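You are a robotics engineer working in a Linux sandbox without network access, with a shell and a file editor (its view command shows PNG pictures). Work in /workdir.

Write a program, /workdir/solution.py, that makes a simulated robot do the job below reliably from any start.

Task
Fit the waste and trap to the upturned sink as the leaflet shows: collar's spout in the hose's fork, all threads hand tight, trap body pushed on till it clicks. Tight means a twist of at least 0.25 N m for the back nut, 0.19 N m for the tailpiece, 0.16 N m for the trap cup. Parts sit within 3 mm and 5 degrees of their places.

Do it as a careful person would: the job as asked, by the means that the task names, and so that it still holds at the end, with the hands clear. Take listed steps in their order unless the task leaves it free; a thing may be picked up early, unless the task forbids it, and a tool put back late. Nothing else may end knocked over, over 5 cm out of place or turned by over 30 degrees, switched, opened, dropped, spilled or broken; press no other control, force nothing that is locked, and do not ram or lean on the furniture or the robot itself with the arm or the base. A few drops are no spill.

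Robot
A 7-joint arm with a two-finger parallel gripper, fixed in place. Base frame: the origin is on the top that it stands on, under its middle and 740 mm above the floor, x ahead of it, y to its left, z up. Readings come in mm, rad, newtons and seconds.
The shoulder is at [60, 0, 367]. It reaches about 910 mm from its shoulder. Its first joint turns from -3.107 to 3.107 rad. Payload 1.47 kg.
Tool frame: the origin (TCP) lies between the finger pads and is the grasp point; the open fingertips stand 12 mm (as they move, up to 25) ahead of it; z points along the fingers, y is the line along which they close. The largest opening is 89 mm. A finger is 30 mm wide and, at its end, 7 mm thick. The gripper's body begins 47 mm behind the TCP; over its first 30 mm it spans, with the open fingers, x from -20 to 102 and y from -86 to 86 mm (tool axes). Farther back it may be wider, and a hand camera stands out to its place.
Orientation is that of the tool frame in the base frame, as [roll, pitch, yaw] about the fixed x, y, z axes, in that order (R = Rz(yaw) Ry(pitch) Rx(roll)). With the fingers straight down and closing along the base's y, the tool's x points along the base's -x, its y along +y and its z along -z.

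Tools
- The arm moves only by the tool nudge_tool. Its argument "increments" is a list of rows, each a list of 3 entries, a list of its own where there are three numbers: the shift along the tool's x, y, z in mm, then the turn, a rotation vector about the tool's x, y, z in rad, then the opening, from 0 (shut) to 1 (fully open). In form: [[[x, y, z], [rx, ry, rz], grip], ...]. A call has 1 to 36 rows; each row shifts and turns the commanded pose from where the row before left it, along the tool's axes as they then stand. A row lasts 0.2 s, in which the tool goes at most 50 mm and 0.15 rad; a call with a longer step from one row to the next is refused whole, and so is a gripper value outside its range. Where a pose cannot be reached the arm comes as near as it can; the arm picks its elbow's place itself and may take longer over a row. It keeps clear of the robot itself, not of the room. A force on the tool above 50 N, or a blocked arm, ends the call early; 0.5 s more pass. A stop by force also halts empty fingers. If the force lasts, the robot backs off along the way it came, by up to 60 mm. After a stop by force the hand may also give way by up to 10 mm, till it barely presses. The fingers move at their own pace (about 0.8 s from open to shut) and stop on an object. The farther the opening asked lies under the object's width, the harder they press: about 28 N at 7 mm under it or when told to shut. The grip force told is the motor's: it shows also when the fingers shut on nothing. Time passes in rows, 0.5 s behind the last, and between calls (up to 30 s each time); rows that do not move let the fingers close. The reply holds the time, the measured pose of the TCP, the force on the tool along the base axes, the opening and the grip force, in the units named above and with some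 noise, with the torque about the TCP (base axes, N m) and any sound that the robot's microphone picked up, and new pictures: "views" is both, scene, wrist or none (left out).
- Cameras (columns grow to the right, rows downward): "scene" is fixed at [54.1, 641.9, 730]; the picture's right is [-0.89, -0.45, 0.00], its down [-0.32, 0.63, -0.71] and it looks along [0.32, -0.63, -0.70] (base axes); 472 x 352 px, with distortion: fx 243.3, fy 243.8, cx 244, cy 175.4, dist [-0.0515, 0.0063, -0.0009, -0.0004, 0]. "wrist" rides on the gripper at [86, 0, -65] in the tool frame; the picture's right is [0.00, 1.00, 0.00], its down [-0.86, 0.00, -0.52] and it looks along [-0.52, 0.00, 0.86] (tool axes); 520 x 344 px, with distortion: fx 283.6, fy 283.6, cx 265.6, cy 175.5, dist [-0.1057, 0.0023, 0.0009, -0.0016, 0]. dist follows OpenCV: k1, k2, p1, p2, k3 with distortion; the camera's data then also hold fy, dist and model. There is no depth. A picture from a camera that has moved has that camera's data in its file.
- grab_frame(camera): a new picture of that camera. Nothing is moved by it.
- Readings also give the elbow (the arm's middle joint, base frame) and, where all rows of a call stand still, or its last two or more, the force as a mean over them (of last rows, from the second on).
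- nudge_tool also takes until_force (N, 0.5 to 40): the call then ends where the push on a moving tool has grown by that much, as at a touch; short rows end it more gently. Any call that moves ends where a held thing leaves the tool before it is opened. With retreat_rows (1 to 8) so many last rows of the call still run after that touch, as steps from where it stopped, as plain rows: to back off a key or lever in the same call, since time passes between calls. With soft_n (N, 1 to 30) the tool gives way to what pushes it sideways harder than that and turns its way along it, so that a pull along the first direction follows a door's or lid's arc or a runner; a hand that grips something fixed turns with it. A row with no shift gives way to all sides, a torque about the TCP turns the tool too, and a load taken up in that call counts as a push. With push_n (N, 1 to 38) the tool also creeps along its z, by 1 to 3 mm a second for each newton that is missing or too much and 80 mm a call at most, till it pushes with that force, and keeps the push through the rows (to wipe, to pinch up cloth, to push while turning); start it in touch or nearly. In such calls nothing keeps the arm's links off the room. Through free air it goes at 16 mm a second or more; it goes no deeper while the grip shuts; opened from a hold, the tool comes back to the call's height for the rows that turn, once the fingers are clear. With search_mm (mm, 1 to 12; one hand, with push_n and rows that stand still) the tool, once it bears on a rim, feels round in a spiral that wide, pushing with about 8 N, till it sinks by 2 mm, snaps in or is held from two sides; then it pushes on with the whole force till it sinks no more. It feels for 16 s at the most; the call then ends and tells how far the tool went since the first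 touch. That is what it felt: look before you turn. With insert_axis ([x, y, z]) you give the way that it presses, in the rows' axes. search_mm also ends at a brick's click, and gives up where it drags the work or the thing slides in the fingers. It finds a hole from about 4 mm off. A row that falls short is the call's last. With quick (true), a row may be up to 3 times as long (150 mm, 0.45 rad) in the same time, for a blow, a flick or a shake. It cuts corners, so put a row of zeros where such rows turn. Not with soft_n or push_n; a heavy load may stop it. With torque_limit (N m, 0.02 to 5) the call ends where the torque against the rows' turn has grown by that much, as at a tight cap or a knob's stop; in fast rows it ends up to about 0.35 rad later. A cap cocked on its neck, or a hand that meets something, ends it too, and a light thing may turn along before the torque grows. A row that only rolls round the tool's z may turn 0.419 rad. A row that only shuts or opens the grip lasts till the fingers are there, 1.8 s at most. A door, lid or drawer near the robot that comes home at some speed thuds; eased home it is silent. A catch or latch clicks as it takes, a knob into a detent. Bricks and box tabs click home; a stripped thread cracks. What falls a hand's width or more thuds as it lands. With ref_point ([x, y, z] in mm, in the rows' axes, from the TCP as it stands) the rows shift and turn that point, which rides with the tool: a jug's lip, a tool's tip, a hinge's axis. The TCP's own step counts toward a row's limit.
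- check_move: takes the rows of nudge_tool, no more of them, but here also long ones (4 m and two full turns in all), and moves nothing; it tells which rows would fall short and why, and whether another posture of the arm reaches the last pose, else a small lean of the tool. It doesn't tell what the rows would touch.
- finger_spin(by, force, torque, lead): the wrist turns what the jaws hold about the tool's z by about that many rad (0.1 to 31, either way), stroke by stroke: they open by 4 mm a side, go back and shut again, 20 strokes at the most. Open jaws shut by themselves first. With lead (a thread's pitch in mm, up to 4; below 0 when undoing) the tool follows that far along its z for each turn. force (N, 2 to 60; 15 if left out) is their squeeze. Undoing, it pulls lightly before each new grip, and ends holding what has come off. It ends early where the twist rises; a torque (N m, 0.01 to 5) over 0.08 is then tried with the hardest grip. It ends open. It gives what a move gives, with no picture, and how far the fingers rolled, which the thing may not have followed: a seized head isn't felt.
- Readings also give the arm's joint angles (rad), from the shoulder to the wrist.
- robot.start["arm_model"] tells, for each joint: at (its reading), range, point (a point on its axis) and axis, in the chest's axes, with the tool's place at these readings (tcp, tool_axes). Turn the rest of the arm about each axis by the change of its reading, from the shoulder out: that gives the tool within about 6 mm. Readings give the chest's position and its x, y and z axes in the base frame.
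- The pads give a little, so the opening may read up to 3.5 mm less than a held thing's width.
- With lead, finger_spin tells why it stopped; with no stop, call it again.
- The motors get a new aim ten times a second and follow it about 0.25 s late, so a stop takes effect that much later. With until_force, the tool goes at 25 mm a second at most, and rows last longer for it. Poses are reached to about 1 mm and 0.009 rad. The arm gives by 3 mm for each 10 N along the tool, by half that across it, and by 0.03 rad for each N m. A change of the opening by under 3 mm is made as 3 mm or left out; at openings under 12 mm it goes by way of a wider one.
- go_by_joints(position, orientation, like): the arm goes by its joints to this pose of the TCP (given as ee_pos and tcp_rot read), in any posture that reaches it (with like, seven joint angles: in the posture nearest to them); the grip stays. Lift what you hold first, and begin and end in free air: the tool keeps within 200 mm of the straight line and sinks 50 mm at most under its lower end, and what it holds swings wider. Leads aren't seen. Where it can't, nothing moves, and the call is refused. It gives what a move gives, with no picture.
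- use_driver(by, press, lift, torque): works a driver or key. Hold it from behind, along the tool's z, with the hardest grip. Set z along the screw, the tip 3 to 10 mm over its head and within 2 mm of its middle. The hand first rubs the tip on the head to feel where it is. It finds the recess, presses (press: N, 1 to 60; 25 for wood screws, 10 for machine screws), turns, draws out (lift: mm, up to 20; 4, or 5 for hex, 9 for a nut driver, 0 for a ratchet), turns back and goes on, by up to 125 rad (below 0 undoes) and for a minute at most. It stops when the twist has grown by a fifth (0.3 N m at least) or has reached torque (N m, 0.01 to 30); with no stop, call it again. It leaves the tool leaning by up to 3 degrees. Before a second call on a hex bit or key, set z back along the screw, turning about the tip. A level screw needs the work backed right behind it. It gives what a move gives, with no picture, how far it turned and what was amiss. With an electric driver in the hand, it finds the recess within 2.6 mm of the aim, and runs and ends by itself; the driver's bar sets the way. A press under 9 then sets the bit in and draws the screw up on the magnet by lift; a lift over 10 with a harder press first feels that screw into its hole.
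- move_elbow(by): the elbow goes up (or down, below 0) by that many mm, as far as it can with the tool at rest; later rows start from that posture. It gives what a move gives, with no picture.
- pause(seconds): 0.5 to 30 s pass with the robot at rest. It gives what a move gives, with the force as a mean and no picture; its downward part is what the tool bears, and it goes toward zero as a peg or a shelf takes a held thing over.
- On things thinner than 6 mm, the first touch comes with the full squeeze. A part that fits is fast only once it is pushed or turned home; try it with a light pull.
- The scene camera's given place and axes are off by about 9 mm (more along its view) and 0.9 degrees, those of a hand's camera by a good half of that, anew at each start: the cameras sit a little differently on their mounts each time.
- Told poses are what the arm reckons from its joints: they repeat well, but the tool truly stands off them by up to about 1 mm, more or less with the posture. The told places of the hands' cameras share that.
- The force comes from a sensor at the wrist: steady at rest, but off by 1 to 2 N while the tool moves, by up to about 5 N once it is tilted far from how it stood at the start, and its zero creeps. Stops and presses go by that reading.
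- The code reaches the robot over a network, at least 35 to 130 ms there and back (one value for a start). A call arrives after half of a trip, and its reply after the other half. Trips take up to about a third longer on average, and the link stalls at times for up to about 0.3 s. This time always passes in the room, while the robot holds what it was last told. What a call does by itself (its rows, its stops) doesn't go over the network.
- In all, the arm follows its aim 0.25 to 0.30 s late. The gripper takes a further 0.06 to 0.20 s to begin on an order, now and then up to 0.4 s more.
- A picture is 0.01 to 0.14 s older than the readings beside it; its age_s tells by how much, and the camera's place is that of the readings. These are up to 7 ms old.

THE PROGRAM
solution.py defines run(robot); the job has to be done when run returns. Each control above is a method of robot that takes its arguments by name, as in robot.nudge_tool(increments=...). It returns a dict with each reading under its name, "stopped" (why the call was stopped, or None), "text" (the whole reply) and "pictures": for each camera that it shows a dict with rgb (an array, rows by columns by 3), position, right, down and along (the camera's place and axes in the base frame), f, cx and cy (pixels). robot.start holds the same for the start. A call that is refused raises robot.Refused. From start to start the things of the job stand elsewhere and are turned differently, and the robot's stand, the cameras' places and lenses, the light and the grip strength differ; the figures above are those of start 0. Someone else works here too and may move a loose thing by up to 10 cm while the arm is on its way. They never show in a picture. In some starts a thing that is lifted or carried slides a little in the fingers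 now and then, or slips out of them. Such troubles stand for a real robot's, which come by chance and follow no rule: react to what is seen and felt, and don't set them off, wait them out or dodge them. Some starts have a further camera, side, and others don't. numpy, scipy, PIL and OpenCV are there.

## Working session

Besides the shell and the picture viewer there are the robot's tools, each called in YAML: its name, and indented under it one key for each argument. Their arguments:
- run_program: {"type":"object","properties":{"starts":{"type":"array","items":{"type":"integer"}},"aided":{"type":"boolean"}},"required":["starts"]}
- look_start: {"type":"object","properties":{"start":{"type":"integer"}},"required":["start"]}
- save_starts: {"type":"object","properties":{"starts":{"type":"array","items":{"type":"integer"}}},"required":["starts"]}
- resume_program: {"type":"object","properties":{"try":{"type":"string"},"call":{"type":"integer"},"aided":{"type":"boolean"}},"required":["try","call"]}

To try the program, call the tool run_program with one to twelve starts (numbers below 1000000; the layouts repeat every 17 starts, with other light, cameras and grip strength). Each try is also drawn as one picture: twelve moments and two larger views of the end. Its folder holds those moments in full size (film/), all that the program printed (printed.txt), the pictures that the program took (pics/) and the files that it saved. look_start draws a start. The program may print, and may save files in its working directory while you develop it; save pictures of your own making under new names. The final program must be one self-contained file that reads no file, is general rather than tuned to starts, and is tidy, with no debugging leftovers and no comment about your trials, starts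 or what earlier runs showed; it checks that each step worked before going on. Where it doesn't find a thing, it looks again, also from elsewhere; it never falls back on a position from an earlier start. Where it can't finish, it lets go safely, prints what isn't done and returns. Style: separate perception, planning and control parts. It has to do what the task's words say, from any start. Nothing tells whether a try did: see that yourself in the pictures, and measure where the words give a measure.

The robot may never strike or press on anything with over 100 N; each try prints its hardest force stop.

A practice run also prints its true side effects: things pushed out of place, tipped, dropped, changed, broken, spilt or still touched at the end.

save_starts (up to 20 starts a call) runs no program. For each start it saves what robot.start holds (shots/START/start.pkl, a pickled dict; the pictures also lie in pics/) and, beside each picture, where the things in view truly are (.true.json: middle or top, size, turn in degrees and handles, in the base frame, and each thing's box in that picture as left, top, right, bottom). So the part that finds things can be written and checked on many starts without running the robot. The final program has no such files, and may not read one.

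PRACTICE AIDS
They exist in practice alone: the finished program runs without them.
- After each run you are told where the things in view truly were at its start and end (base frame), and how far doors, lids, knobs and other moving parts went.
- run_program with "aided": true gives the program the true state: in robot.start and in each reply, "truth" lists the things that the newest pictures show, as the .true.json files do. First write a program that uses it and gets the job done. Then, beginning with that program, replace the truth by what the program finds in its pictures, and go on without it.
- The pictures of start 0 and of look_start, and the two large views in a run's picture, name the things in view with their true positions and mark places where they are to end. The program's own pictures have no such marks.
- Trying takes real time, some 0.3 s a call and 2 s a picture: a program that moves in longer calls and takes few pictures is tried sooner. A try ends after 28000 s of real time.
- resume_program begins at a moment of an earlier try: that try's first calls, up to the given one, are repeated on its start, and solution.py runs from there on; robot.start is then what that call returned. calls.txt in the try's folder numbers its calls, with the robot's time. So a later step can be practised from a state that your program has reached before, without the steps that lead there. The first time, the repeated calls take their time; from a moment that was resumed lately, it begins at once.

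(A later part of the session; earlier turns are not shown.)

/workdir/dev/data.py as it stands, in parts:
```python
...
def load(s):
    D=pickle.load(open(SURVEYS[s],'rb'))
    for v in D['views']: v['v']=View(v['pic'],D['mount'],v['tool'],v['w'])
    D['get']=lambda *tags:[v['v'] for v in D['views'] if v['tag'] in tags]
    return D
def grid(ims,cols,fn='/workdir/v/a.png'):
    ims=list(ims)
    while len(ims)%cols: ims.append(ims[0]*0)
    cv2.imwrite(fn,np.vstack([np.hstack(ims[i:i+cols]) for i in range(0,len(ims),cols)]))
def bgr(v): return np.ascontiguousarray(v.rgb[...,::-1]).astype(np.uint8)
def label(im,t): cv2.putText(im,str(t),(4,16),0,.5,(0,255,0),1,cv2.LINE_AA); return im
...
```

```bash
cd /workdir && cat src/a_geometry.py src/b_shapes.py src/c_parts.py
```

```text
"""Fits the waste fittings and the bottle trap to an upturned sink.

Lengths are in mm, angles in rad, poses are 4 x 4 matrices in the base frame.
The file has five parts: geometry, perception, planning, control, and the job.
"""
from collections import namedtuple
from dataclasses import dataclass

import cv2
import numpy as np
from scipy import ndimage
from scipy.optimize import least_squares
from scipy.spatial.transform import Rotation

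# ======================================================================================
# Geometry: poses, and the shapes of the parts, the bench and the hand
# ======================================================================================

X, Y, Z = np.eye(3)


def unit(v):
    v = np.asarray(v, float)
    return v / (np.linalg.norm(v, axis=-1, keepdims=True) + 1e-12)


def make_pose(rotation=np.eye(3), position=(0, 0, 0)):
    pose = np.eye(4)
    pose[:3, :3], pose[:3, 3] = rotation, position
    return pose


def shift(offset):
    return make_pose(position=offset)


def turn(rotvec):
    return make_pose(cv2.Rodrigues(np.asarray(rotvec, float))[0])


def inverse(pose):
    return np.linalg.inv(pose)


def apply(pose, points):
    """Points under one pose, or (with a leading axis added) under each of a stack of poses."""
    moved = np.asarray(points, float) @ np.swapaxes(pose[..., :3, :3], -1, -2)
    return moved + (pose[:3, 3] if pose.ndim == 2 else pose[:, None, :3, 3])


def rotvec_of(pose):
    return Rotation.from_matrix(pose[..., :3, :3]).as_rotvec()


def angle_between(a, b):
    return np.arccos(np.clip(np.sum(unit(a) * unit(b), axis=-1), -1, 1))


def swing(a, b):
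    """The least rotation that takes direction a to direction b."""
    axis = np.cross(a, b)
    if np.linalg.norm(axis) < 1e-9:
        axis = np.cross(a, X if abs(a[0]) < 0.9 else Y)
    return turn(unit(axis) * angle_between(a, b))


def circle(count):
    angles = np.linspace(0, 2 * np.pi, count, endpoint=False)
    return np.c_[np.cos(angles), np.sin(angles), np.zeros(count)]


class Box:
    """A box with upright edges rounded by the given radius."""

    def __init__(self, xs, ys, zs, rounding=0.0):
        low, high = np.array([xs, ys, zs], float).T
        self.centre, self.half, self.rounding = (low + high) / 2, (high - low) / 2, rounding
        self.radius = np.linalg.norm(self.half)

    def distance(self, points):
        d = np.abs(points - self.centre) - self.half
        flat = corner_distance(d[..., 0] + self.rounding, d[..., 1] + self.rounding)
        return corner_distance(flat - self.rounding, d[..., 2])

    def hull(self):
        ring = circle(16) @ turn(Z * np.pi / 16)[:3, :3]
        ring = np.sign(ring) * (self.half - self.rounding) + self.rounding * ring
        return self.centre + np.vstack([ring - Z * self.half, ring + Z * self.half])


class Tube:
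    """A hollow (or, with inner = 0, solid) cylinder from low to high along its axis."""

    def __init__(self, inner, outer, low, high, origin=(0, 0, 0), axis=Z, rims=True):
        self.inner, self.outer, self.low, self.high, self.rims = inner, outer, low, high, rims
        self.origin, self.axis = np.array(origin, float), unit(axis)
        self.frame = shift(origin) @ swing(Z, self.axis)
        self.centre = self.origin + self.axis * (low + high) / 2
        self.radius = np.hypot(outer, (high - low) / 2)

    def distance(self, points):
        offset = points - self.origin
        height = offset @ self.axis
        radius = np.sqrt(np.maximum(np.sum(offset * offset, axis=-1) - height ** 2, 0))
        wall = np.maximum(radius - self.outer, self.inner - radius if self.inner else -np.inf)
        return corner_distance(wall, np.maximum(self.low - height, height - self.high))

    def rim(self, radius, height, count=16):
        return apply(self.frame, circle(count) * radius + Z * height)

    def hull(self):
        return np.vstack([self.rim(self.outer, self.low), self.rim(self.outer, self.high)])

    def crossed(self, eye, directions, lengths, margin):
        """Which rays from the eye run through the wall, taken thinner by the margin, within their lengths."""
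        start = eye - self.origin
        rise, height = directions @ self.axis, start @ self.axis
        rise = np.where(np.abs(rise) < 1e-9, 1e-9, rise)
        margin_at_ends = margin if self.rims else 0
        first, second = (self.low + margin_at_ends - height) / rise, (self.high - margin_at_ends - height) / rise
        across = 1 - rise ** 2 + 1e-12
        nearest = (rise * height - directions @ start) / across
        miss2 = start @ start - height ** 2 - nearest ** 2 * across
        half_out = np.sqrt(np.maximum((self.outer - margin) ** 2 - miss2, 0) / across)
        half_in = np.sqrt(np.maximum((self.inner + margin) ** 2 - miss2, 0) / across) * (self.inner > 0)
        enter = np.maximum(np.minimum(first, second), nearest - half_out)
        leave = np.minimum(np.minimum(np.maximum(first, second), nearest + half_out), lengths)
        return (leave > enter) & ((enter < nearest - half_in) | (leave > nearest + half_in))


def corner_distance(a, b):
    """Signed distance to a right-angled corner from the signed distances to its two faces."""
    return np.hypot(np.maximum(a, 0), np.maximum(b, 0)) + np.minimum(np.maximum(a, b), 0)


Solid = namedtuple('Solid', 'pose shapes')


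def distance_to(solids, points, horizon=60.0):
    """Signed distance from each point to the nearest solid, cut off at the horizon."""
    flat = points.reshape(-1, 3)
    nearest = np.full(len(flat), horizon)
    for pose, shapes in solids:
        local = apply(inverse(pose), flat)
        low, high = local.min(axis=0) - horizon, local.max(axis=0) + horizon
        for shape in shapes:
            if np.all((shape.centre + shape.radius > low) & (shape.centre - shape.radius < high)):
                nearest = np.minimum(nearest, shape.distance(local))
    return nearest.reshape(points.shape[:-1])


# The bench, in the sink's frame: the origin on the table under the waste, x toward the hose.
SINK_TOP = 133.0
WASTE_TOP = 197.3
WASTE_BORE = 16.85
PAD = Box((-135.15, -64.85), (-55.15, 55.15), (130, SINK_TOP))
WASTE = Tube(0, 21.5, 130, 198)
STEEL = [Box((-168, 168), (-138, 138), (0, SINK_TOP), 40), Box((-198, 198), (-167, 167), (17, 20), 35),
         Tube(0, 46, 130, 138), WASTE, Box((44, 82), (-15, 15), (130, 168)),
         Box((80, 175), (-10, 10), (130, 168)), Box((160, 195), (-10, 10), (70, 150))]
CLAMPS = [shape for side in (-1, 1) for shape in (Box(sorted((side * 190, side * 231)), (-11, 11), (0, 28)),
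                                                  Tube(0, 6, 28, 35, (side * 212, 0, 0)))]
TABLE = Box((-700, 780), (-222, 620), (-40, 0))
BOARDS = [Box((-445, -255), (-170, 120), (-10, 18)), Box((255, 445), (-170, 120), (-10, 18))]
WOODWORK = [TABLE, *BOARDS, Box((-205, -165), (-175, 175), (0, 18)), Box((165, 205), (-175, 175), (0, 18)),
            *(Box((x - 4, x + 4), (y - 30, y + 30), (10, 26)) for x in (-319, -281) for y in (-25, -115)),
            Tube(0, 18.5, 10, 34, (300, -25, 0)), Box((351, 371), (-45, -5), (10, 40))]
LEAFLET = Box((0, 470), (270, 510), (0, 345))
WALLS = [Box((-800, 800), (620, 700), (0, 1500)), Box((-800, -710), (-800, 700), (0, 1500))]
ROBOT_STAND = [Box((-130, 142), (-133, 212), (0, 100)), Tube(0, 66, 100, 400, (60, 0, 0)),
               Tube(0, 33, 100, 1500, (-100, 172, 0))]


# The hand, in the tool's frame.
FULLY_OPEN = 89.0
CAMERA = make_pose(np.c_[Y, unit([-0.857, 0, -0.516]), unit([-0.516, 0, 0.857])], (86, 0, -65))


def fingertip(opening):
    """How far the fingertips stand ahead of the TCP: they swing forward as they close."""
    return np.sqrt(55 ** 2 - (35.465 - (FULLY_OPEN - opening) / 2) ** 2) - 30.04


def finger_shapes(opening):
    half, tip = opening / 2, fingertip(opening)
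    return [Box((-x, x), sorted((side * (half + near), side * (half + far))), (tip + back, tip + front))
            for side in (-1, 1)
            for x, near, far, back, front in ((15, 0, 7, -18, 0), (15, 0, 12, -38, -18),
                                              (17, 2, 22, -52, -38), (17, 4, 36, -70, -52))]


def finger_balls(opening):
    """Balls (x, y, z, radius) that cover both fingers."""
    half, tip = opening / 2, fingertip(opening)
    rows = [(3.5, -3.5, 3.5, 5), (3.5, -10, 3.5, 5), (4.5, -17, 4.5, 4), (6, -26, 6, 3), (7, -35, 7, 3),
            (12, -45, 10, 2), (22, -58, 13, 2), (26, -70, 14, 2)]
    return np.array([(x, side * (half + out), tip + back, radius)
                     for side in (-1, 1) for out, back, radius, count in rows
                     for x in np.linspace(-1, 1, count) * max(15 - radius, 4)])


PALM_BALLS = np.array([(0, y, -68, 21) for y in (-36, -18, 0, 18, 36)]
                      + [(0, y, z, r) for y in (-26, 0, 26) for z, r in ((-98, 28), (-130, 36))]
                      + [(0, 0, -170, 50), (-44, 0, -84, 19), (-44, 0, -106, 19),
                         (90, 0, -72, 22), (98, 0, -86, 25), (68, 0, -104, 12), (48, 0, -116, 12)], float)


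def hand_balls(opening):
    return np.vstack([finger_balls(opening), PALM_BALLS])


class Part:
    """A loose part. Its frame has the origin at the foot of its main axis, and z up as it is fitted."""

    def __init__(self, name, colour, tubes, seat, round_=True):
        self.name, self.colour, self.tubes, self.seat, self.round = name, colour, tubes, seat, round_
        self.hull = np.vstack([tube.hull() for tube in tubes])
        self.centre = (self.hull.min(axis=0) + self.hull.max(axis=0)) / 2
        self.height = self.hull[:, 2].max()
        self.inside, self.around = self.shell(-3, -0.8, 100), self.shell(4, 7, 60)
        rims = [(tube, radius, height, side * tube.axis, sign)
                for tube in tubes if tube.rims
                for radius, sign in ((tube.outer, 1), (tube.inner, -1)) if radius
                for height, side in ((tube.low, -1), (tube.high, 1))]
        points, tangents, outward = [], [], []
        for tube, radius, height, face, sign in rims:
            count = int(radius * 1.5)
            radial = circle(count) @ tube.frame[:3, :3].T
            points.append(tube.rim(radius, height, count))
            tangents.append(np.cross(tube.axis, radial))
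            outward.append(sign * radial + face)
        self.rims = [np.vstack(rows) for rows in (points, tangents, outward)]

    def shell(self, low, high, count):
        """Evenly spread points whose distance from the surface lies between low and high."""
        points = np.random.default_rng(0).uniform(self.hull.min(axis=0) - 8, self.hull.max(axis=0) + 8, (6000, 3))
        distance = distance_to([Solid(np.eye(4), self.tubes)], points)
        return spread(points[(distance > low) & (distance < high)], count)

    def solid(self, pose):
        return Solid(pose, self.tubes)

    def middle(self, pose):
        return apply(pose, self.centre)


def spread(points, count):
    """So many of the points, each as far as can be from those before it."""
    chosen, gaps = [], np.full(len(points), np.inf)
    for _ in range(count):
        chosen.append(points[gaps.argmax()])
        gaps = np.minimum(gaps, np.linalg.norm(points - chosen[-1], axis=1))
    return np.array(chosen)


OUTLET = 78.5
BEND = [Tube(0, 17, -9.5, 9.5, (OUTLET - 18 + 18 * np.sin(a), 0, 57 - 18 * np.cos(a)), (np.cos(a), 0, np.sin(a)), False)
        for a in np.radians([15, 45, 75])]

SEAL = Part('waste seal', 'black', [Tube(22.5, 29, 0.8, 7.2)], seat=138)
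COLLAR = Part('overflow collar', 'grey', [Tube(22.8, 29, 0, 22), Tube(0, 8, 27, 56, (0, 0, 11), X)], 146, False)
WASHER = Part('fibre washer', 'red', [Tube(23.4, 29, 0, 4)], seat=168)
NUT = Part('back nut', 'blue', [Tube(22, 28, 0, 14)], seat=172)
TAILPIECE = Part('tailpiece', 'white', [Tube(22, 27.5, 0, 14), Tube(17.3, 20, 12, 66)], seat=188)
BODY = Part('trap body', 'white',
            [Tube(20.5, 25.5, 0, 20), Tube(20.5, 29, 20, 58), Tube(20.5, 24.8, 58, 70),
             Tube(0, 17, 25, OUTLET - 18, (0, 0, 39), X, False), *BEND, Tube(17, 20.5, 60, 84, (OUTLET, 0, 0))], 234, False)
DIP_TUBE = Part('dip tube', 'black', [Tube(10.5, 13, 0, 72)], seat=258)
CUP = Part('trap cup', 'white', [Tube(25.5, 29.1, 0, 47), Tube(0, 26, 45, 49, rims=False)], seat=292.5)
PARTS = [SEAL, COLLAR, WASHER, NUT, TAILPIECE, BODY, DIP_TUBE, CUP]
```

```bash
cd /workdir && cat src/d_camera.py src/e_find.py
```

```text
# ======================================================================================
# Perception
# ======================================================================================

class View:
    """One picture with its camera; mount corrects the camera's told place."""

    def __init__(self, picture, mount=np.eye(4), tool=None, opening=None):
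        self.rgb = np.asarray(picture['rgb'])[..., :3].astype(np.float32)
        self.told = make_pose(np.c_[picture['right'], picture['down'], picture['along']], picture['position'])
        self.focal = np.array([picture['f'], picture.get('fy', picture['f'])], float)
        self.middle = np.array([picture['cx'], picture['cy']], float)
        self.distortion = np.array(picture.get('dist', np.zeros(5)), float)
        self.tool, self.opening = tool, opening
        self.smooth = cv2.GaussianBlur(self.rgb, (0, 0), 0.8)
        self.remount(mount)

    def remount(self, mount):
        pose = self.told @ mount
        self.eye, self.axes = pose[:3, 3], pose[:3, :3]

    def project(self, points):
        local = (points - self.eye) @ self.axes
        flat = local[..., :2] / np.maximum(local[..., 2:], 1e-3)
        flat = flat * np.minimum(1, 1.7 / (np.linalg.norm(flat, axis=-1, keepdims=True) + 1e-9))
        x, y = flat[..., 0], flat[..., 1]
        k1, k2, p1, p2, k3 = self.distortion
        r2 = x * x + y * y
        scale = 1 + r2 * (k1 + r2 * (k2 + r2 * k3))
        bent = np.stack([x * scale + 2 * p1 * x * y + p2 * (r2 + 2 * x * x),
                         y * scale + p1 * (r2 + 2 * y * y) + 2 * p2 * x * y], axis=-1)
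        return bent * self.focal + self.middle

    def rays(self, pixels):
        matrix = np.array([[self.focal[0], 0, self.middle[0]], [0, self.focal[1], self.middle[1]], [0, 0, 1]])
        flat = cv2.undistortPoints(np.asarray(pixels, float).reshape(-1, 1, 2), matrix, self.distortion)[:, 0]
        return unit(np.c_[flat, np.ones(len(flat))] @ self.axes.T)

    def contains(self, pixels, margin=3):
        size = np.array(self.rgb.shape[1::-1])
        return np.all((pixels > margin) & (pixels < size - 1 - margin), axis=-1)

    def fingers(self):
        return [] if self.tool is None else [Solid(self.tool, finger_shapes(self.opening))]

    def cover(self, solids, grow=2):
        """The mask of the pixels that the solids cover."""
        mask = np.zeros(self.rgb.shape[:2], np.uint8)
        for pose, shapes in solids:
            for shape in shapes:
                points = apply(pose, shape.hull())
                between = (points[:, None] + points[None]).reshape(-1, 3) / 2
                between = between[(between - self.eye) @ self.axes[:, 2] > 20]
                if len(between):
                    cv2.fillConvexPoly(mask, cv2.convexHull(np.rint(self.project(between)).astype(np.int32)), 1)
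        return cv2.dilate(mask, np.ones((2 * grow + 1, 2 * grow + 1), np.uint8)) > 0


def sample(image, pixels):
    """Interpolated image values at an array of pixels."""
    count = pixels.size // 2
    grid = np.zeros((-(-count // 1024) * 1024, 2), np.float32)
    grid[:count] = pixels.reshape(-1, 2)
    values = cv2.remap(image, grid.reshape(-1, 1024, 2), None, cv2.INTER_LINEAR, borderMode=cv2.BORDER_REPLICATE)
    return values.reshape(len(grid), -1)[:count].reshape(pixels.shape[:-1] + image.shape[2:])


def ramp(values, zero, one):
    return np.clip((values - zero) / (one - zero), 0, 1)


def edge_normals(view, points, tangents, outward):
    """Pixels of edge points, and the edges' normals in the picture, pointing outward."""
    pixels = view.project(points)
    along = unit(view.project(points + 0.1 * tangents) - pixels)
    normals = np.c_[along[:, 1], -along[:, 0]]
    facing = np.sum((view.project(points + 0.1 * outward) - pixels) * normals, axis=1)
    return pixels, normals * np.where(facing < 0, -1, 1)[:, None]


def steps_across(image, pixels, normals, reach):
    """Offsets along the normals, and how the image changes over one pixel at each of them."""
    offsets = np.arange(-reach - 0.5, reach + 0.51, 0.25)
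    profile = sample(image, pixels[:, None] + offsets[None, :, None] * normals[:, None])
    return offsets[2:-2], profile[:, 4:] - profile[:, :-4]


def peak_offsets(offsets, strength):
    """Where each row of strength peaks, to a fraction of a step, and how high."""
    top = strength.max(axis=1)
    near = np.abs(offsets - offsets[strength.argmax(axis=1)][:, None]) < 1.6
    weight = np.maximum(strength - 0.6 * top[:, None], 0) * near + 1e-9 * near
    return weight @ offsets / weight.sum(axis=1), top


def match_sink(view):
    """Likely poses of the sink, best first: a steel top with the dark pad on it, seen from above."""
    cell = 4.0
    xs, ys = np.arange(-400, 950, cell), np.arange(-900, 900, cell)
    pixels = view.project(np.stack(np.broadcast_arrays(xs[None], ys[:, None], SINK_TOP), axis=-1))
    colour = view.smooth + 6
    light = np.log(colour.mean(axis=2))
    neutral = ramp(np.log(colour[..., 0] / colour[..., 2]), 0.45, 0.2) * ~view.cover(view.fingers())
    bright = ramp(light - np.percentile(light, 95), -1.2, -0.6)
    steel, dark = (sample((neutral * share).astype(np.float32), pixels) * view.contains(pixels, 0)
                   for share in (bright, 1 - bright))
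    gx, gy = np.meshgrid(*[np.arange(-66, 67) * cell] * 2)

    def response(image, *regions):
        kernel = sum(weight * region / region.sum() for weight, region in regions)
        return cv2.filter2D(image, -1, kernel.astype(np.float32), borderType=cv2.BORDER_CONSTANT)

    found = []
    for yaw in np.radians(np.arange(0, 360, 5)):
        u, v = gx * np.cos(yaw) + gy * np.sin(yaw), np.abs(gy * np.cos(yaw) - gx * np.sin(yaw))
        pad = (np.abs(u - PAD.centre[0]) < PAD.half[0]) & (v < PAD.half[1])
        border = (np.abs(u - PAD.centre[0]) < 52) & (v < 75) & ~pad
        top = (np.abs(u) < 150) & (v < 120) & (np.hypot(u, v) > 45) & ~pad
        around = (np.abs(u) < 205) & (v < 175) & ((np.abs(u) > 165) | (v > 135))
        score = (response(steel, (1, top), (1, border), (-1, pad), (-0.5, around))
                 + response(dark, (1, pad), (-1, border)))
        row, column = np.unravel_index(score.argmax(), score.shape)
        found.append((score[row, column], shift((xs[column], ys[row], 0)) @ turn(Z * yaw)))
    distinct = []
    for _, pose in sorted(found, key=lambda item: -item[0]):
        if all(np.linalg.norm(pose[:3, 3] - other[:3, 3]) > 100 for other in distinct):
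            distinct.append(pose)
    return distinct[:3]


def sink_marks():
    """Points on the edges of the waste's dark bore and of the dark pad, with outward normals."""
    points, outward = [circle(40) * WASTE_BORE + Z * WASTE_TOP], [circle(40)]
    for normal in circle(4):
        along = np.outer(np.linspace(-0.8, 0.8, 10), np.cross(Z, normal))
        points.append(PAD.centre + PAD.half * (normal + along + Z))
        outward.append(np.tile(normal, (10, 1)))
    return np.vstack(points), np.vstack(outward)


def calibrate(views, sink):
    """Fits the sink's pose and the hand camera's mount to the sink's marks.

    Returns both, and for each view the share of its marks that lie on an edge.
    """
    points, outward = sink_marks()
    free = [~view.cover(view.fingers(), 6) for view in views]

    def unpack(x):
        mount = shift(x[3:6]) @ turn(x[6:] / 300)
        for view in views:
            view.remount(mount)
        return sink @ shift((x[0], x[1], 0)) @ turn(Z * x[2] / 100), mount

    def misses(x, edges):
        placed = apply(unpack(x)[0], points)
        return [np.sum((view.project(placed[keep]) - at) * normals, axis=1)
                for view, (keep, at, normals) in zip(views, edges)]

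    x = np.zeros(9)
    for reach in (16, 10, 5, 3, 2, 2):
        pose, edges = unpack(x)[0], []
        out = outward @ pose[:3, :3].T
        for view, clear in zip(views, free):
            pixels, normals = edge_normals(view, apply(pose, points), np.cross(Z, out), out)
            offset, _ = peak_offsets(*steps_across(view.smooth.mean(axis=2), pixels, normals, reach))
            keep = view.contains(pixels, 6) & (sample(clear.astype(np.float32), pixels) > 0.5)
            edges.append((keep, (pixels + offset[:, None] * normals)[keep], normals[keep]))
        x = least_squares(lambda p: np.concatenate(misses(p, edges) + [0.02 * p[:3], 0.15 * p[3:]]), x,
                          loss='cauchy', f_scale=reach / 5).x
    shares = [np.sum(np.abs(miss) < 0.8) / max(len(miss), 50) for miss in misses(x, edges)]
    return (*unpack(x), shares)


def colour_shares(view, wood):
    """For each colour of part, how much each pixel looks like it, given a mask of where wood is."""
    log = np.log(view.smooth + 8)
    warm, red, light = log[..., 0] - log[..., 2], log @ np.float32([1, -2, 1]), log.mean(axis=2)
    wood = wood & (warm > 0.3)
    if wood.sum() > 1000:
        warm, red, light = (channel - np.median(channel[wood]) for channel in (warm, red, light))
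    else:
        warm, red, light = warm - 0.65, red + 0.1, light - np.median(light) + 0.3
    blue = ramp(warm, -0.7, -0.95)
    pale = ramp(warm, -0.18, -0.4) * (1 - blue) * ramp(light, -1.3, -0.9)
    red = ramp(red, 0.2, 0.45) * ramp(warm, -0.25, -0.05)
    black = ramp(light, -0.55, -0.95) * (1 - blue) * (1 - red) * ramp(warm, 0.25, 0.0)
    return {'white': pale, 'grey': pale, 'blue': blue, 'red': red, 'black': black}


def read_colours(view, sink):
    """Gives the view its colour shares, and for each colour the evidence for a part at each pixel."""
    steel, stand = view.cover([Solid(sink, STEEL)]), view.cover([Solid(np.eye(4), ROBOT_STAND)], 4)
    clamps, fingers = view.cover([Solid(sink, CLAMPS)]), view.cover(view.fingers())
    pale = steel | stand | view.cover([Solid(sink, [LEAFLET])])
    lookalikes = {'white': pale, 'grey': pale, 'red': clamps, 'blue': stand,
                  'black': stand | view.cover([Solid(sink, [PAD, WASTE])]) | ~view.cover([Solid(sink, [TABLE])])}
    fixed = steel | stand | clamps
    view.shares = colour_shares(view, view.cover([Solid(sink, [TABLE])]) & ~(pale | clamps | fingers))
    view.evidence = {}
    for colour, share in view.shares.items():
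        evidence = share * np.where(lookalikes[colour], 0.25, 1) - (1 - share) * np.where(fixed, 0.6, 1)
        view.evidence[colour] = np.pad((evidence * ~fingers)[1:-1, 1:-1], 1).astype(np.float32)


def evidence_at(views, colour, points):
    return np.array([sample(view.evidence[colour], view.project(points)) for view in views])


def rough_scores(part, poses, views, ground):
    """How well each pose fills, and does not overfill, the part's colour in the views, resting on the ground."""
    inside = evidence_at(views, part.colour, apply(poses, part.inside)).mean(axis=(0, 2))
    around = evidence_at(views, part.colour, apply(poses, part.around)).min(axis=0).mean(axis=1)
    gaps = distance_to(ground, apply(poses, part.inside[:30]), 25.0).min(axis=1)
    return inside - 0.4 * around - 0.4 - 0.03 * np.maximum(-gaps, 0) - 0.02 * np.maximum(gaps - 7, 0)


def random_rotations(part, count, rng):
    tilts = rng.normal(0, 0.25, count)
    if part.height > 30:
        tilts += rng.choice([0, 0, np.pi / 4, np.pi / 2, np.pi / 2, np.pi / 2, np.pi], count)
    return Rotation.from_euler('zyz', np.c_[rng.uniform(-np.pi, np.pi, count), tilts,
                                            rng.uniform(-np.pi, np.pi, count)]).as_matrix()


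def about_centre(part, rotations, centres):
    poses = np.tile(np.eye(4), (len(centres), 1, 1))
    poses[:, :3, :3], poses[:, :3, 3] = rotations, centres - rotations @ part.centre
    return poses


def rough_poses(part, views, region, ground, count):
    """Distinct poses, best first, at which the part's colour is seen within the region (a cloud of points)."""
    rng = np.random.default_rng(1)
    seeds = region[evidence_at(views, part.colour, region).mean(axis=0) > 0.3]
    if not len(seeds):
        return []
    rotations = random_rotations(part, 5000, rng)
    arms = (part.centre - rng.choice(part.inside, len(rotations)))[..., None]
    centres = rng.choice(seeds, len(rotations)) + (rotations @ arms)[..., 0]
    scores = rough_scores(part, about_centre(part, rotations, centres), views, ground)
    for keep, step in zip([500] * 3 + [300] * 4 + [150] * 6, np.geomspace(9, 1.5, 13)):
        best = np.argsort(-scores)[:keep]
        rotations, centres, scores = rotations[best], centres[best], scores[best]
        for _ in range(3):
            turned = Rotation.from_rotvec(rng.normal(0, step / 45, (keep, 3))).as_matrix() @ rotations
            moved = centres + rng.normal(0, step * 0.6, (keep, 3))
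            tried = rough_scores(part, about_centre(part, turned, moved), views, ground)
            better = tried > scores
            rotations[better], centres[better], scores[better] = turned[better], moved[better], tried[better]
    distinct = []
    for pose in about_centre(part, rotations, centres)[np.argsort(-scores)]:
        if len(distinct) < count and all(apart(part, pose, other) > 9 for other in distinct):
            distinct.append(pose)
    return distinct


def apart(part, first, second):
    """About how far the part's surface moves between two poses."""
    marks = np.array([(0, 0, -10), (0, 0, max(part.height, 30))] + [(60, 0, 0)] * (not part.round), float)
    return np.linalg.norm(apply(first, marks) - apply(second, marks), axis=1).max()


def outline(part, eye):
    """The part's edges as seen from an eye in its frame: points, tangents, outward directions, and
    which of them border on the background."""
    points, tangents, outward = ([rows] for rows in part.rims)
    for tube in part.tubes:
        toward = eye - tube.origin - tube.axis * ((eye - tube.origin) @ tube.axis)
        share = tube.outer / np.linalg.norm(toward)
        count = int((tube.high - tube.low) / 4)
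        if share < 0.95 and count > 1:
            heights = np.linspace(tube.low, tube.high, 2 * count + 1)[1::2, None]
            for side in (-1, 1):
                radial = share * unit(toward) + side * np.sqrt(1 - share ** 2) * np.cross(tube.axis, unit(toward))
                points.append(tube.origin + heights * tube.axis + tube.outer * radial)
                tangents.append(np.tile(tube.axis, (count, 1)))
                outward.append(np.tile(radial, (count, 1)))
    points, tangents, outward = (np.vstack(rows) for rows in (points, tangents, outward))
    sight, lengths = unit(points - eye), np.linalg.norm(points - eye, axis=1)
    seen = ~np.any([tube.crossed(eye, sight, lengths, 0.3) for tube in part.tubes], axis=0)
    points, tangents, outward, sight = points[seen], tangents[seen], outward[seen], sight[seen]
    across = unit(np.cross(sight, tangents))
    across *= np.where(np.sum(across * outward, axis=1) < 0, -1, 1)[:, None]
    beside = unit(points + 0.8 * across - eye)
    border = ~np.any([tube.crossed(eye, beside, np.inf, 0) for tube in part.tubes], axis=0)
    return points, tangents, across, border


def hidden(view, points, solids):
    """Which points lie behind the solids, as the view sees them."""
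    ahead = points[:, None] + unit(view.eye - points)[:, None] * np.geomspace(3, 130, 18)[:, None]
    return distance_to(solids, ahead, 1.0).min(axis=1) < 0.3


Edges = namedtuple('Edges', 'points pixels normals offsets trust support')


def match_edges(part, pose, view, blockers, width):
    """Looks for picture edges within a few widths (pixels) of the part's outline."""
    points, tangents, across, border = outline(part, apply(inverse(pose), view.eye))
    rotation, placed = pose[:3, :3], apply(pose, points)
    pixels, normals = edge_normals(view, placed, tangents @ rotation.T, across @ rotation.T)
    keep = view.contains(pixels)
    if keep.any():
        keep &= ~hidden(view, placed, blockers + view.fingers())
    points, pixels, normals, border = points[keep], pixels[keep], normals[keep], border[keep]
    if len(points) < 8:
        return None
    reach, along = np.ceil(2.5 * width), normals[:, ::-1] * (1.2, -1.2)
    offsets = steps_across(view.smooth, pixels[:1], normals[:1], reach)[0]
    change = np.linalg.norm(sum(steps_across(view.smooth, pixels + k * along, normals, reach)[1]
                                for k in (-1, 0, 1)) / 3, axis=2)
    peaks = (change >= ndimage.maximum_filter1d(change, 5, axis=1)) & (np.abs(offsets) < reach)
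    share = [sample(view.shares[part.colour], pixels[:, None] + (offsets + k)[:, None] * normals[:, None])
             for k in (-2, 2)]
    colour = np.where(border[:, None], 0.15 + 0.35 * share[0] + 0.5 * np.clip(share[0] - share[1], -1, 1), 0.6)
    weight = peaks * np.maximum(colour, 0) * ramp(change, 1.5, 9) * np.exp(-0.5 * (offsets / width) ** 2)
    total = weight.sum(axis=1)
    return Edges(points, pixels, normals, weight @ offsets / (total + 1e-9), total / (total + 0.15),
                 weight.max(axis=1) - np.where(border, 0.4, 0.2))


def refine(part, pose, views, blockers, widths, slack=(15, 15, 15, 0.5, 0.5, 0.5), prior=None):
    """Draws the part's outline onto the pictures' edges, searching within each width in turn.

    slack is how far (mm, rad, in the part's axes) the pose may be expected to lie from the prior one.
    """
    prior, slack = pose if prior is None else prior, np.array(slack, float)
    to_centre, from_centre = shift(part.centre), shift(-part.centre)
    for width in widths:
        gone = from_centre @ inverse(prior) @ pose @ to_centre
        rows, targets = [np.diag(1 / slack)], [-np.r_[gone[:3, 3], rotvec_of(gone)] / slack]
        for view in views:
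            edges = match_edges(part, pose, view, blockers, width)
            if edges:
                placed = apply(pose, edges.points)
                slopes = np.stack([np.sum((view.project(placed + 0.1 * axis) - edges.pixels) * edges.normals, axis=1)
                                   for axis in pose[:3, :3].T], axis=1) / 0.1
                weight = np.sqrt(edges.trust) / (2 * width)
                rows.append(np.c_[slopes, np.cross(edges.points - part.centre, slopes)] * weight[:, None])
                targets.append(edges.offsets * weight)
        step = 1.3 * np.linalg.lstsq(np.vstack(rows), np.concatenate(targets), rcond=None)[0]
        pose = pose @ to_centre @ shift(step[:3]) @ turn(step[3:]) @ from_centre
    return pose


def edge_support(part, pose, views, blockers, width=1.0):
    """For each view, how well the outline lies on edges (about 0.4 when it does, below 0 when not),
    and how many of its points show."""
    found = [match_edges(part, pose, view, blockers, width) for view in views]
    return (np.array([edges.support.mean() if edges else 0.0 for edges in found]),
            np.array([len(edges.points) if edges else 0 for edges in found]))


WIDE, NARROW = (4, 3, 2.5, 2, 1.5), (1.5, 1.2, 1, 1, 0.8, 0.8, 0.7, 0.7)
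Sighting = namedtuple('Sighting', 'pose score')


def best_fit(part, guesses, views, blockers):
    """The guess that fits the pictures best once it is refined."""
    def judged(pose, width):
        support, counts = edge_support(part, pose, views, blockers, width)
        return Sighting(pose, support @ counts / (counts.sum() + 30))

    rough = [judged(refine(part, pose, views, blockers, WIDE), 1.5) for pose in guesses]
    rough.sort(key=lambda sighting: -sighting.score)
    fine = [judged(refine(part, sighting.pose, views, blockers, NARROW), 1.0) for sighting in rough[:3]]
    return max(fine, key=lambda sighting: sighting.score, default=Sighting(None, -1))


def grid_points(low, high, step=5.0):
    return np.stack(np.meshgrid(*(np.arange(a, b, step) for a, b in zip(low, high))), axis=-1).reshape(-1, 3)
```

```bash
cd /workdir && cat src/f_kinematics.py src/h_control.py dev/tail_survey.py dev/data.py dev/t14.py dev/build.py dev/t5.py
```

```text
# ======================================================================================
# Planning
# ======================================================================================

JOINT_POINTS = np.array([[60, 0, 367], [60, 0, 367], [60, 0, 660], [112.5, 0, 660],
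                         [35, 0, 1002.6], [35, 0, 1002.6], [-41, 0, 1099.6]])
JOINT_AXES = np.array([Z, Y, Z, Y, Z, Y, Z])
JOINT_RANGE = np.array([[-2.9, 2.9], [-1.3, 1.9], [-2.9, 2.9], [0.2, 2.95], [-2.9, 2.9], [-1.3, 2.4], [-2.95, 2.95]])
TOOL_AT_ZERO = make_pose(np.diag([-1, -1, 1]), (-41, 0, 1249.4))
LINK_BALLS = {2: [(60, 0, 560, 60), (85, 0, 640, 75)], 3: [(40, 0, 700, 65), (35, 0, 790, 50), (35, 0, 870, 48)],
              4: [(35, 0, 940, 58), (35, 0, 1002, 65)], 5: [(-41, 0, 1002, 48), (-41, 0, 1050, 44)]}


def link_poses(joints):
    """For rows of joint angles, how each of the seven links has moved from the zero posture."""
    links, pose = [], np.eye(4)
    for point, axis, angles in zip(JOINT_POINTS, JOINT_AXES, joints.T):
        step = np.tile(np.eye(4), (len(joints), 1, 1))
        a, b = (0, 1) if axis[2] else (2, 0)
        step[:, a, a] = step[:, b, b] = np.cos(angles)
        step[:, b, a], step[:, a, b] = np.sin(angles), -np.sin(angles)
        step[:, :3, 3] = point - step[:, :3, :3] @ point
        pose = pose @ step
        links.append(pose)
    return links


def tool_poses(joints):
    return link_poses(joints)[-1] @ TOOL_AT_ZERO


def solve_joints(targets, start=None):
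    """Elbow-up joint angles for a stack of tool poses, and which of them are reached."""
    if start is None:
        wrist = targets[:, :3, 3] - 250 * targets[:, :3, 2] - JOINT_POINTS[0]
        joints = np.tile([0, 0.2, 0, 1.4, 0, 1.2, 0], (len(targets), 1))
        joints[:, 0] = np.arctan2(wrist[:, 1], wrist[:, 0])
        twist = inverse(tool_poses(joints)) @ targets
        joints[:, 6] = np.arctan2(twist[:, 1, 0] - twist[:, 0, 1], twist[:, 0, 0] + twist[:, 1, 1])
    else:
        joints = np.broadcast_to(start, (len(targets), 7)).copy()
    for step in range(24):
        links = link_poses(joints)
        tool = links[-1] @ TOOL_AT_ZERO
        error = np.c_[(targets - tool)[:, :3, 3] / 300, rotvec_of(targets @ inverse(tool))]
        axes = np.stack([link[:, :3, :3] @ axis for link, axis in zip(links, JOINT_AXES)], axis=1)
        points = np.stack([apply(link, [point])[:, 0] for link, point in zip(links, JOINT_POINTS)], axis=1)
        transposed = np.concatenate([np.cross(axes, tool[:, None, :3, 3] - points) / 300, axes], axis=2)
        jacobian = np.swapaxes(transposed, 1, 2)
        relax = -joints[..., None] * np.array([0, 0, 0.5, 0, 0.1, 0, 0])[:, None] * (start is None and step < 14)
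        change = relax + transposed @ np.linalg.solve(jacobian @ transposed + 1e-3 * np.eye(6),
                                                      error[..., None] - jacobian @ relax)
        joints += change[..., 0] * np.minimum(1, 0.4 / (np.abs(change).max(axis=1) + 1e-9))
        joints[:, :6] = np.clip(joints[:, :6], *JOINT_RANGE[:6].T)
    if start is None:
        joints[:, 6] = (joints[:, 6] + np.pi) % (2 * np.pi) - np.pi
    return joints, (np.linalg.norm(error, axis=1) < 2e-3) & (np.abs(joints[:, 6]) < JOINT_RANGE[6, 1])


def ball_clearance(poses, balls, solids):
    """For a stack of poses, the least gap between the balls that ride with them and the solids."""
    return (distance_to(solids, apply(poses, balls[:, :3]), 120.0) - balls[:, 3]).min(axis=1)


def arm_clearance(joints, solids):
    links = link_poses(joints)
    return np.min([ball_clearance(links[link], np.array(balls, float), solids)
                   for link, balls in LINK_BALLS.items()], axis=0)


def clearance(joints, balls, solids):
    return np.minimum(arm_clearance(joints, solids), ball_clearance(tool_poses(joints), balls, solids))


def effort(joints):
    """A cost for postures that are stretched, folded or twisted."""
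    outside = np.maximum(np.abs(joints - [0, 0.3, 0, 1.5, 0, 1.0, 0]) - [2.2, 1.0, 0.3, 1.0, 0.8, 0.9, 2.6], 0)
    return outside.sum(axis=1)


def tool_down(yaw, lean=(0, 0, 0)):
    """A tool pointing down with its x at the given heading, then leant by a rotation vector in its axes."""
    return turn(Z * yaw) @ turn(X * np.pi) @ turn(lean)


def plan_path(start, goal, balls, solids):
    """Postures to pass through, goal last, so that joint moves between them stay clear."""
    ends = np.array([start, goal])
    wanted = min(30, clearance(ends, balls, solids).min() - 4)
    options = [[], []]
    for vias, end, pose in zip(options, ends, tool_poses(ends)):
        inward = unit((JOINT_POINTS[0] - pose[:3, 3]) * (1, 1, 0))
        lifts = [shift(Z * up + inward * back) @ pose for up in (70, 150, 250, 350) for back in (0, 0.5 * up)]
        joints, reached = solve_joints(np.array(lifts), end)
        vias += [[]] + [[posture] for posture in joints[reached]]
    paths = [np.array([start, *first, *last, goal]) for first in options[0] for last in options[1]]
    paths.sort(key=lambda path: np.abs(np.diff(path, axis=0)[:, :6]).max(axis=1).sum() + 0.2 * len(path))
    best, best_gap = None, -np.inf
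    for path in paths:
        along = np.vstack([np.linspace(a, b, 20) for a, b in zip(path, path[1:])])
        gap = clearance(along, balls, solids).min()
        if gap > best_gap:
            best, best_gap = path, gap
        if gap >= wanted:
            break
    return best[1:] if best_gap > min(wanted, 5) else None


def plan_views(targets, distance, joints, solids, apart=0.6):
    """Postures that show the hand camera each target from the distance, from different sides."""
    leans = [(0, 0, 0), (0, 0.3, 0), (0, -0.25, 0), (0.3, 0.15, 0), (-0.3, 0.15, 0), (0, 0.54, 0)]
    turned = np.array([tool_down(yaw, lean) for yaw in np.radians(np.arange(0, 360, 15)) for lean in leans])
    sight = turned[:, :3, :3] @ unit(CAMERA[:3, 2] - 0.1 * CAMERA[:3, 1])
    chosen, sights = [], []
    for target in targets:
        poses = turned.copy()
        poses[:, :3, 3] = target - distance * sight - turned[:, :3, :3] @ CAMERA[:3, 3]
        options, reached = solve_joints(poses)
        gap = clearance(options, hand_balls(FULLY_OPEN), solids)
        line = target - sight[:, None] * np.linspace(70, distance, 10)[:, None]
        cost = (effort(options) + 0.25 * np.abs(options - joints).max(axis=1) + 3 * (1 + sight[:, 2])
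                + 3 * ramp(distance_to(solids, line).min(axis=1), 35, 0) + ramp(gap, 45, 20))
        for earlier in sights:
            cost += 4 * ramp(angle_between(sight, earlier), apart, 0)
        cost[~reached | (gap < 20)] = np.inf
        best = cost.argmin()
        if np.isfinite(cost[best]):
            joints = options[best]
            chosen.append(joints)
            sights.append(sight[best])
    return chosen


# ======================================================================================
# Control
# ======================================================================================

class Setback(Exception):
    """A step did not go as planned, and can be tried again."""


class Arm:
    """The robot's controls in terms of poses, with the newest readings."""

    def __init__(self, robot):
        self.robot, self.reading = robot, robot.start
        self.asked_opening = FULLY_OPEN
        self.mount = np.eye(4)

    @property
    def pose(self):
        return make_pose(Rotation.from_euler('xyz', self.reading['tcp_rot']).as_matrix(), self.reading['ee_pos'])

    @property
    def joints(self):
        return np.array(self.reading['joint angles'], float)

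    @property
    def opening(self):
        return float(self.reading['width'])

    def row(self, offset=(0, 0, 0), rotvec=(0, 0, 0)):
        return [[float(v) for v in offset], [float(v) for v in rotvec], float(self.asked_opening / FULLY_OPEN)]

    def nudge(self, rows, views='none', **options):
        """Runs the rows; tells whether something stopped them."""
        for first in range(0, len(rows), 36):
            self.reading = self.robot.nudge_tool(increments=rows[first:first + 36], views=views, **options)
            if self.reading['stopped']:
                return True
        return False

    def move(self, target, step=25.0, **options):
        """A straight move of the tool; tells whether something stopped it."""
        relative = inverse(self.pose) @ target
        offset, rotvec = relative[:3, 3], rotvec_of(relative)
        count = int(np.ceil(max(np.linalg.norm(offset) / step, np.linalg.norm(rotvec) / 0.12, 1)))
        rows = [self.row(offset @ turn(rotvec * i / count)[:3, :3] / count, rotvec / count) for i in range(count)]
        return self.nudge(rows, **options)

    def set_opening(self, opening):
        self.asked_opening = float(np.clip(opening, 0, FULLY_OPEN))
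        self.nudge([self.row()])

    def swing_to(self, joints):
        """A joint move in short legs, so that the arm keeps to the planned line."""
        count = int(np.ceil(np.max(np.abs(joints - self.joints) / [0.7, 0.6, 0.8, 0.8, 1.5, 1.2, 3.0])))
        legs = np.linspace(self.joints, joints, count + 1)[1:]
        for leg, pose in zip(legs, tool_poses(legs)):
            try:
                self.reading = self.robot.go_by_joints(
                    position=pose[:3, 3].tolist(), like=leg.tolist(),
                    orientation=Rotation.from_matrix(pose[:3, :3]).as_euler('xyz').tolist())
            except self.robot.Refused as refusal:
                raise Setback(f'the arm cannot go there ({refusal})')
            if self.reading['stopped']:
                raise Setback(f'the arm was stopped on its way ({self.reading["stopped"]})')

    def look(self):
        self.nudge([self.row()], views='wrist')
        return View(self.reading['pictures']['wrist'], self.mount, self.pose, self.opening)


import pickle,time
def run(robot):
    arm=Arm(robot); out=[]
    def truth():
        T={}
        for cam in ('scene','wrist'):
            for t in robot.grab_frame(camera=cam).get('truth',[]): T[t['name']]=t
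        return T
    def go(q,solids):
        path=plan_path(arm.joints,q,hand_balls(FULLY_OPEN),solids)
        for p in path: arm.swing_to(p)
    def shot(tag):
        v=arm.look(); out.append(dict(tag=tag,pic=arm.reading['pictures']['wrist'],tool=arm.pose,w=arm.opening,q=arm.joints,truth=arm.reading.get('truth'))); return v
    T={t['name']:t for t in robot.start['truth']}
    sink=match_sink(View(robot.start['pictures']['scene']))[0]
    def world(sink): return [Solid(sink,STEEL+CLAMPS+WOODWORK+WALLS+[LEAFLET]+[Box((-500,500),(-230,200),(0,100))]),Solid(np.eye(4),ROBOT_STAND)]
    solids=world(sink)
    for q in plan_views([apply(sink,(-20,0,150))],330,arm.joints,solids): go(q,solids); v=shot('first')
    s2=match_sink(v)[0]; s3,m,sh=calibrate([v],s2); print(sink[:2,3],s2[:2,3],s3[:2,3].round(1),sh)
    sink=s3; solids=world(sink); views=[v]
    for q in plan_views(apply(sink,[(-40,45,165),(-90,0,165),(-40,-45,165),(0,0,165)]),235,arm.joints,solids,0.7): go(q,solids); views.append(shot('cal'))
    sink,arm.mount,sh=calibrate(views,sink); print('sink',sink[:2,3].round(2),np.degrees(rotvec_of(sink)).round(2),'mount',arm.mount[:3,3].round(2),np.degrees(rotvec_of(arm.mount)).round(2),np.round(sh,2),arm.reading['clock'])
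    solids=world(sink)
    for side in (-1,1):
        for q in plan_views(apply(sink,[(side*335,v,30) for v in (-70,-30,20)]),370,arm.joints,solids,0.5): go(q,solids); shot('survey%d'%side)
        for name,t in T.items():
            if apply(inverse(sink),t['centre'])[0]*side>0:
                for q in plan_views([np.array(t['centre'])]*2,215,arm.joints,solids,0.8): go(q,solids); shot(name)
    print(arm.reading['clock'],len(out))
    pickle.dump(dict(views=out,sink=sink,mount=arm.mount,truth=T),open('views.pkl','wb'))
import sys,glob,pickle,time; sys.path.insert(0,'/workdir/dev')
from lib import *
np.set_printoptions(precision=2,suppress=True,linewidth=170)
SURVEYS={int(f.split('start')[1].split('/')[0]):f for f in sorted(glob.glob('/workdir/runs/02[012]_*/views.pkl'))}
def load(s):
    D=pickle.load(open(SURVEYS[s],'rb'))
    for v in D['views']: v['v']=View(v['pic'],D['mount'],v['tool'],v['w'])
    D['get']=lambda *tags:[v['v'] for v in D['views'] if v['tag'] in tags]
    return D
def grid(ims,cols,fn='/workdir/v/a.png'):
    ims=list(ims)
    while len(ims)%cols: ims.append(ims[0]*0)
    cv2.imwrite(fn,np.vstack([np.hstack(ims[i:i+cols]) for i in range(0,len(ims),cols)]))
def bgr(v): return np.ascontiguousarray(v.rgb[...,::-1]).astype(np.uint8)
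def label(im,t): cv2.putText(im,str(t),(4,16),0,.5,(0,255,0),1,cv2.LINE_AA); return im
BYNAME={p.name:p for p in PARTS}
def draw(v,part,pose,S=None,size=260,col=(0,255,0)):
    P,_,_,b=outline(part,apply(inverse(pose),v.eye)); u=v.project(apply(pose,P))
    m=(u.min(0)+u.max(0))/2; h=(u.max(0)-u.min(0)).max()/2+10; S=size/2/h
    im=cv2.warpAffine(bgr(v),np.array([[S,0,size/2-S*m[0]],[0,S,size/2-S*m[1]]]),(size,size),flags=cv2.INTER_CUBIC)
    for p,k in zip(size/2+(u-m)*S,b): cv2.circle(im,tuple(map(int,np.round(p))),1,col if k else (255,0,255),-1)
    return im
def err(part,pose,t):
    c=part.middle(pose); tilt=np.degrees(angle_between(pose[:3,2],Z))
    if part in (SEAL,WASHER,NUT,DIP_TUBE): tilt=min(tilt,180-tilt); tt=min(t['tilt'],180-t['tilt'])
    else: tt=t['tilt']
    yaw=0 if part.round else (np.degrees(np.arctan2(pose[1,0],pose[0,0]))-t['yaw']+180)%360-180
    return np.r_[c-t['centre'],tilt-tt,yaw]
from data import *
out={}
for s in eval(sys.argv[1]):
    D=load(s); sink=D['sink']; ground=[Solid(sink,STEEL+CLAMPS+WOODWORK)]; block=[Solid(sink,STEEL+CLAMPS),Solid(np.eye(4),ROBOT_STAND)]
    for side,parts in ((-1,[TAILPIECE,COLLAR,NUT,WASHER,SEAL]),(1,[BODY,CUP,DIP_TUBE])):
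        V=D['get']('survey%d'%side)
        for v in V: read_colours(v,sink)
        region=apply(sink,grid_points((min(side*170,side*600),-240,2),(max(side*170,side*600),260,95)))
        for p in parts:
            t=time.time(); G=rough_poses(p,V,region,ground,10); t1=time.time(); f=best_fit(p,G,V,block); t2=time.time()
            if f.pose is None: print(s,p.name,'none'); continue
            e=err(p,f.pose,D['truth'][p.name]); out[s,p.name]=f.pose
            bad=np.linalg.norm(e[:3])>4 or abs(e[3:]).max()>6
            if bad or len(sys.argv)>2: print(s,p.name,'%.2f'%f.score,e,'%.1f %.1f'%(t1-t,t2-t1),'BAD' if bad else '')
pickle.dump(out,open('/workdir/v/poses%d.pkl'%s,'wb'))
import sys,glob
# build.py [tail]  -> solution.py ; dev/lib.py (no tail)
src=''.join(open(f).read() for f in sorted(glob.glob('/workdir/src/*.py'))).rstrip()+'\n'
open('/workdir/dev/lib.py','w').write(src)
if len(sys.argv)>1 and sys.argv[1]=='lib': sys.exit()
for t in sys.argv[1:]: src+='\n\n'+open(f'/workdir/dev/tail_{t}.py').read()
open('/workdir/solution.py','w').write(src)
from data import *
TS={0:(290,110,90),1:(340,260,90),2:(424.3,-56.6,45),3:(340,160,90),4:(353.6,-127.3,45),5:(340,160,90),6:(340,160,90),7:(340,160,90),8:(340,360,90),9:(424.3,-56.6,45),10:(495,14.1,45),11:(495,14.1,45),12:(360,-340,0),13:(340,210,90),14:(290,410,90),15:(340,110,90),16:(340,210,90)}
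def true_sink(s): x,y,a=TS[s%17]; return shift((x,y,0))@turn(Z*np.radians(a))
if __name__=='__main__':
  for s in (21,4,13,10,2):
    D=load(s); V=D['get']('first','cal'); k=true_sink(s); P,O=sink_marks(); out=O@k[:3,:3].T; print(s)
    for v in V:
        m=D['mount']
        for reach in (5,2,2):
            v.remount(m); px,n=edge_normals(v,apply(k,P),np.cross(Z,out),out); off,_=peak_offsets(*steps_across(v.smooth.mean(2),px,n,reach)); at=px+off[:,None]*n
            def res(x):
                v.remount(m@shift(x[:3])@turn(x[3:]/300)); return ((v.project(apply(k,P))-at)*n).sum(1)
            x=least_squares(res,np.zeros(6),loss='cauchy',f_scale=.4).x; r=res(x); m=m@shift(x[:3])@turn(x[3:]/300)
        print('   ',m[:3,3],np.degrees(rotvec_of(m)),'res %.2f'%np.median(abs(r)))
```

```bash
cd /workdir && python3 dev/build.py lib && cd dev && cat > t15.py <<'E'
from data import *
s=int(sys.argv[1]); D=load(s)
ims=[label(bgr(v['v']),v['tag']) for v in D['views'] if v['tag'] in sys.argv[2:]]
grid(ims,3)
E
python3 t15.py 2 survey-1 survey1; ls /workdir/runs/021_start2; cat /workdir/start0/pics/000_scene.json
```

```text
calls.txt
film
film.png
pics
printed.txt
solution.py
views.pkl
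{"position": [54.1, 641.9, 730.0], "right": [-0.8918, -0.4524, 0.0], "down": [-0.3189, 0.6288, -0.7092], "along": [0.3208, -0.6325, -0.705], "f": 243.3, "cx": 244.0, "cy": 175.4, "fy": 243.8, "dist": [-0.0515, 0.0063, -0.0009, -0.0004, 0], "model": "radial", "age_s": 0.06}
```

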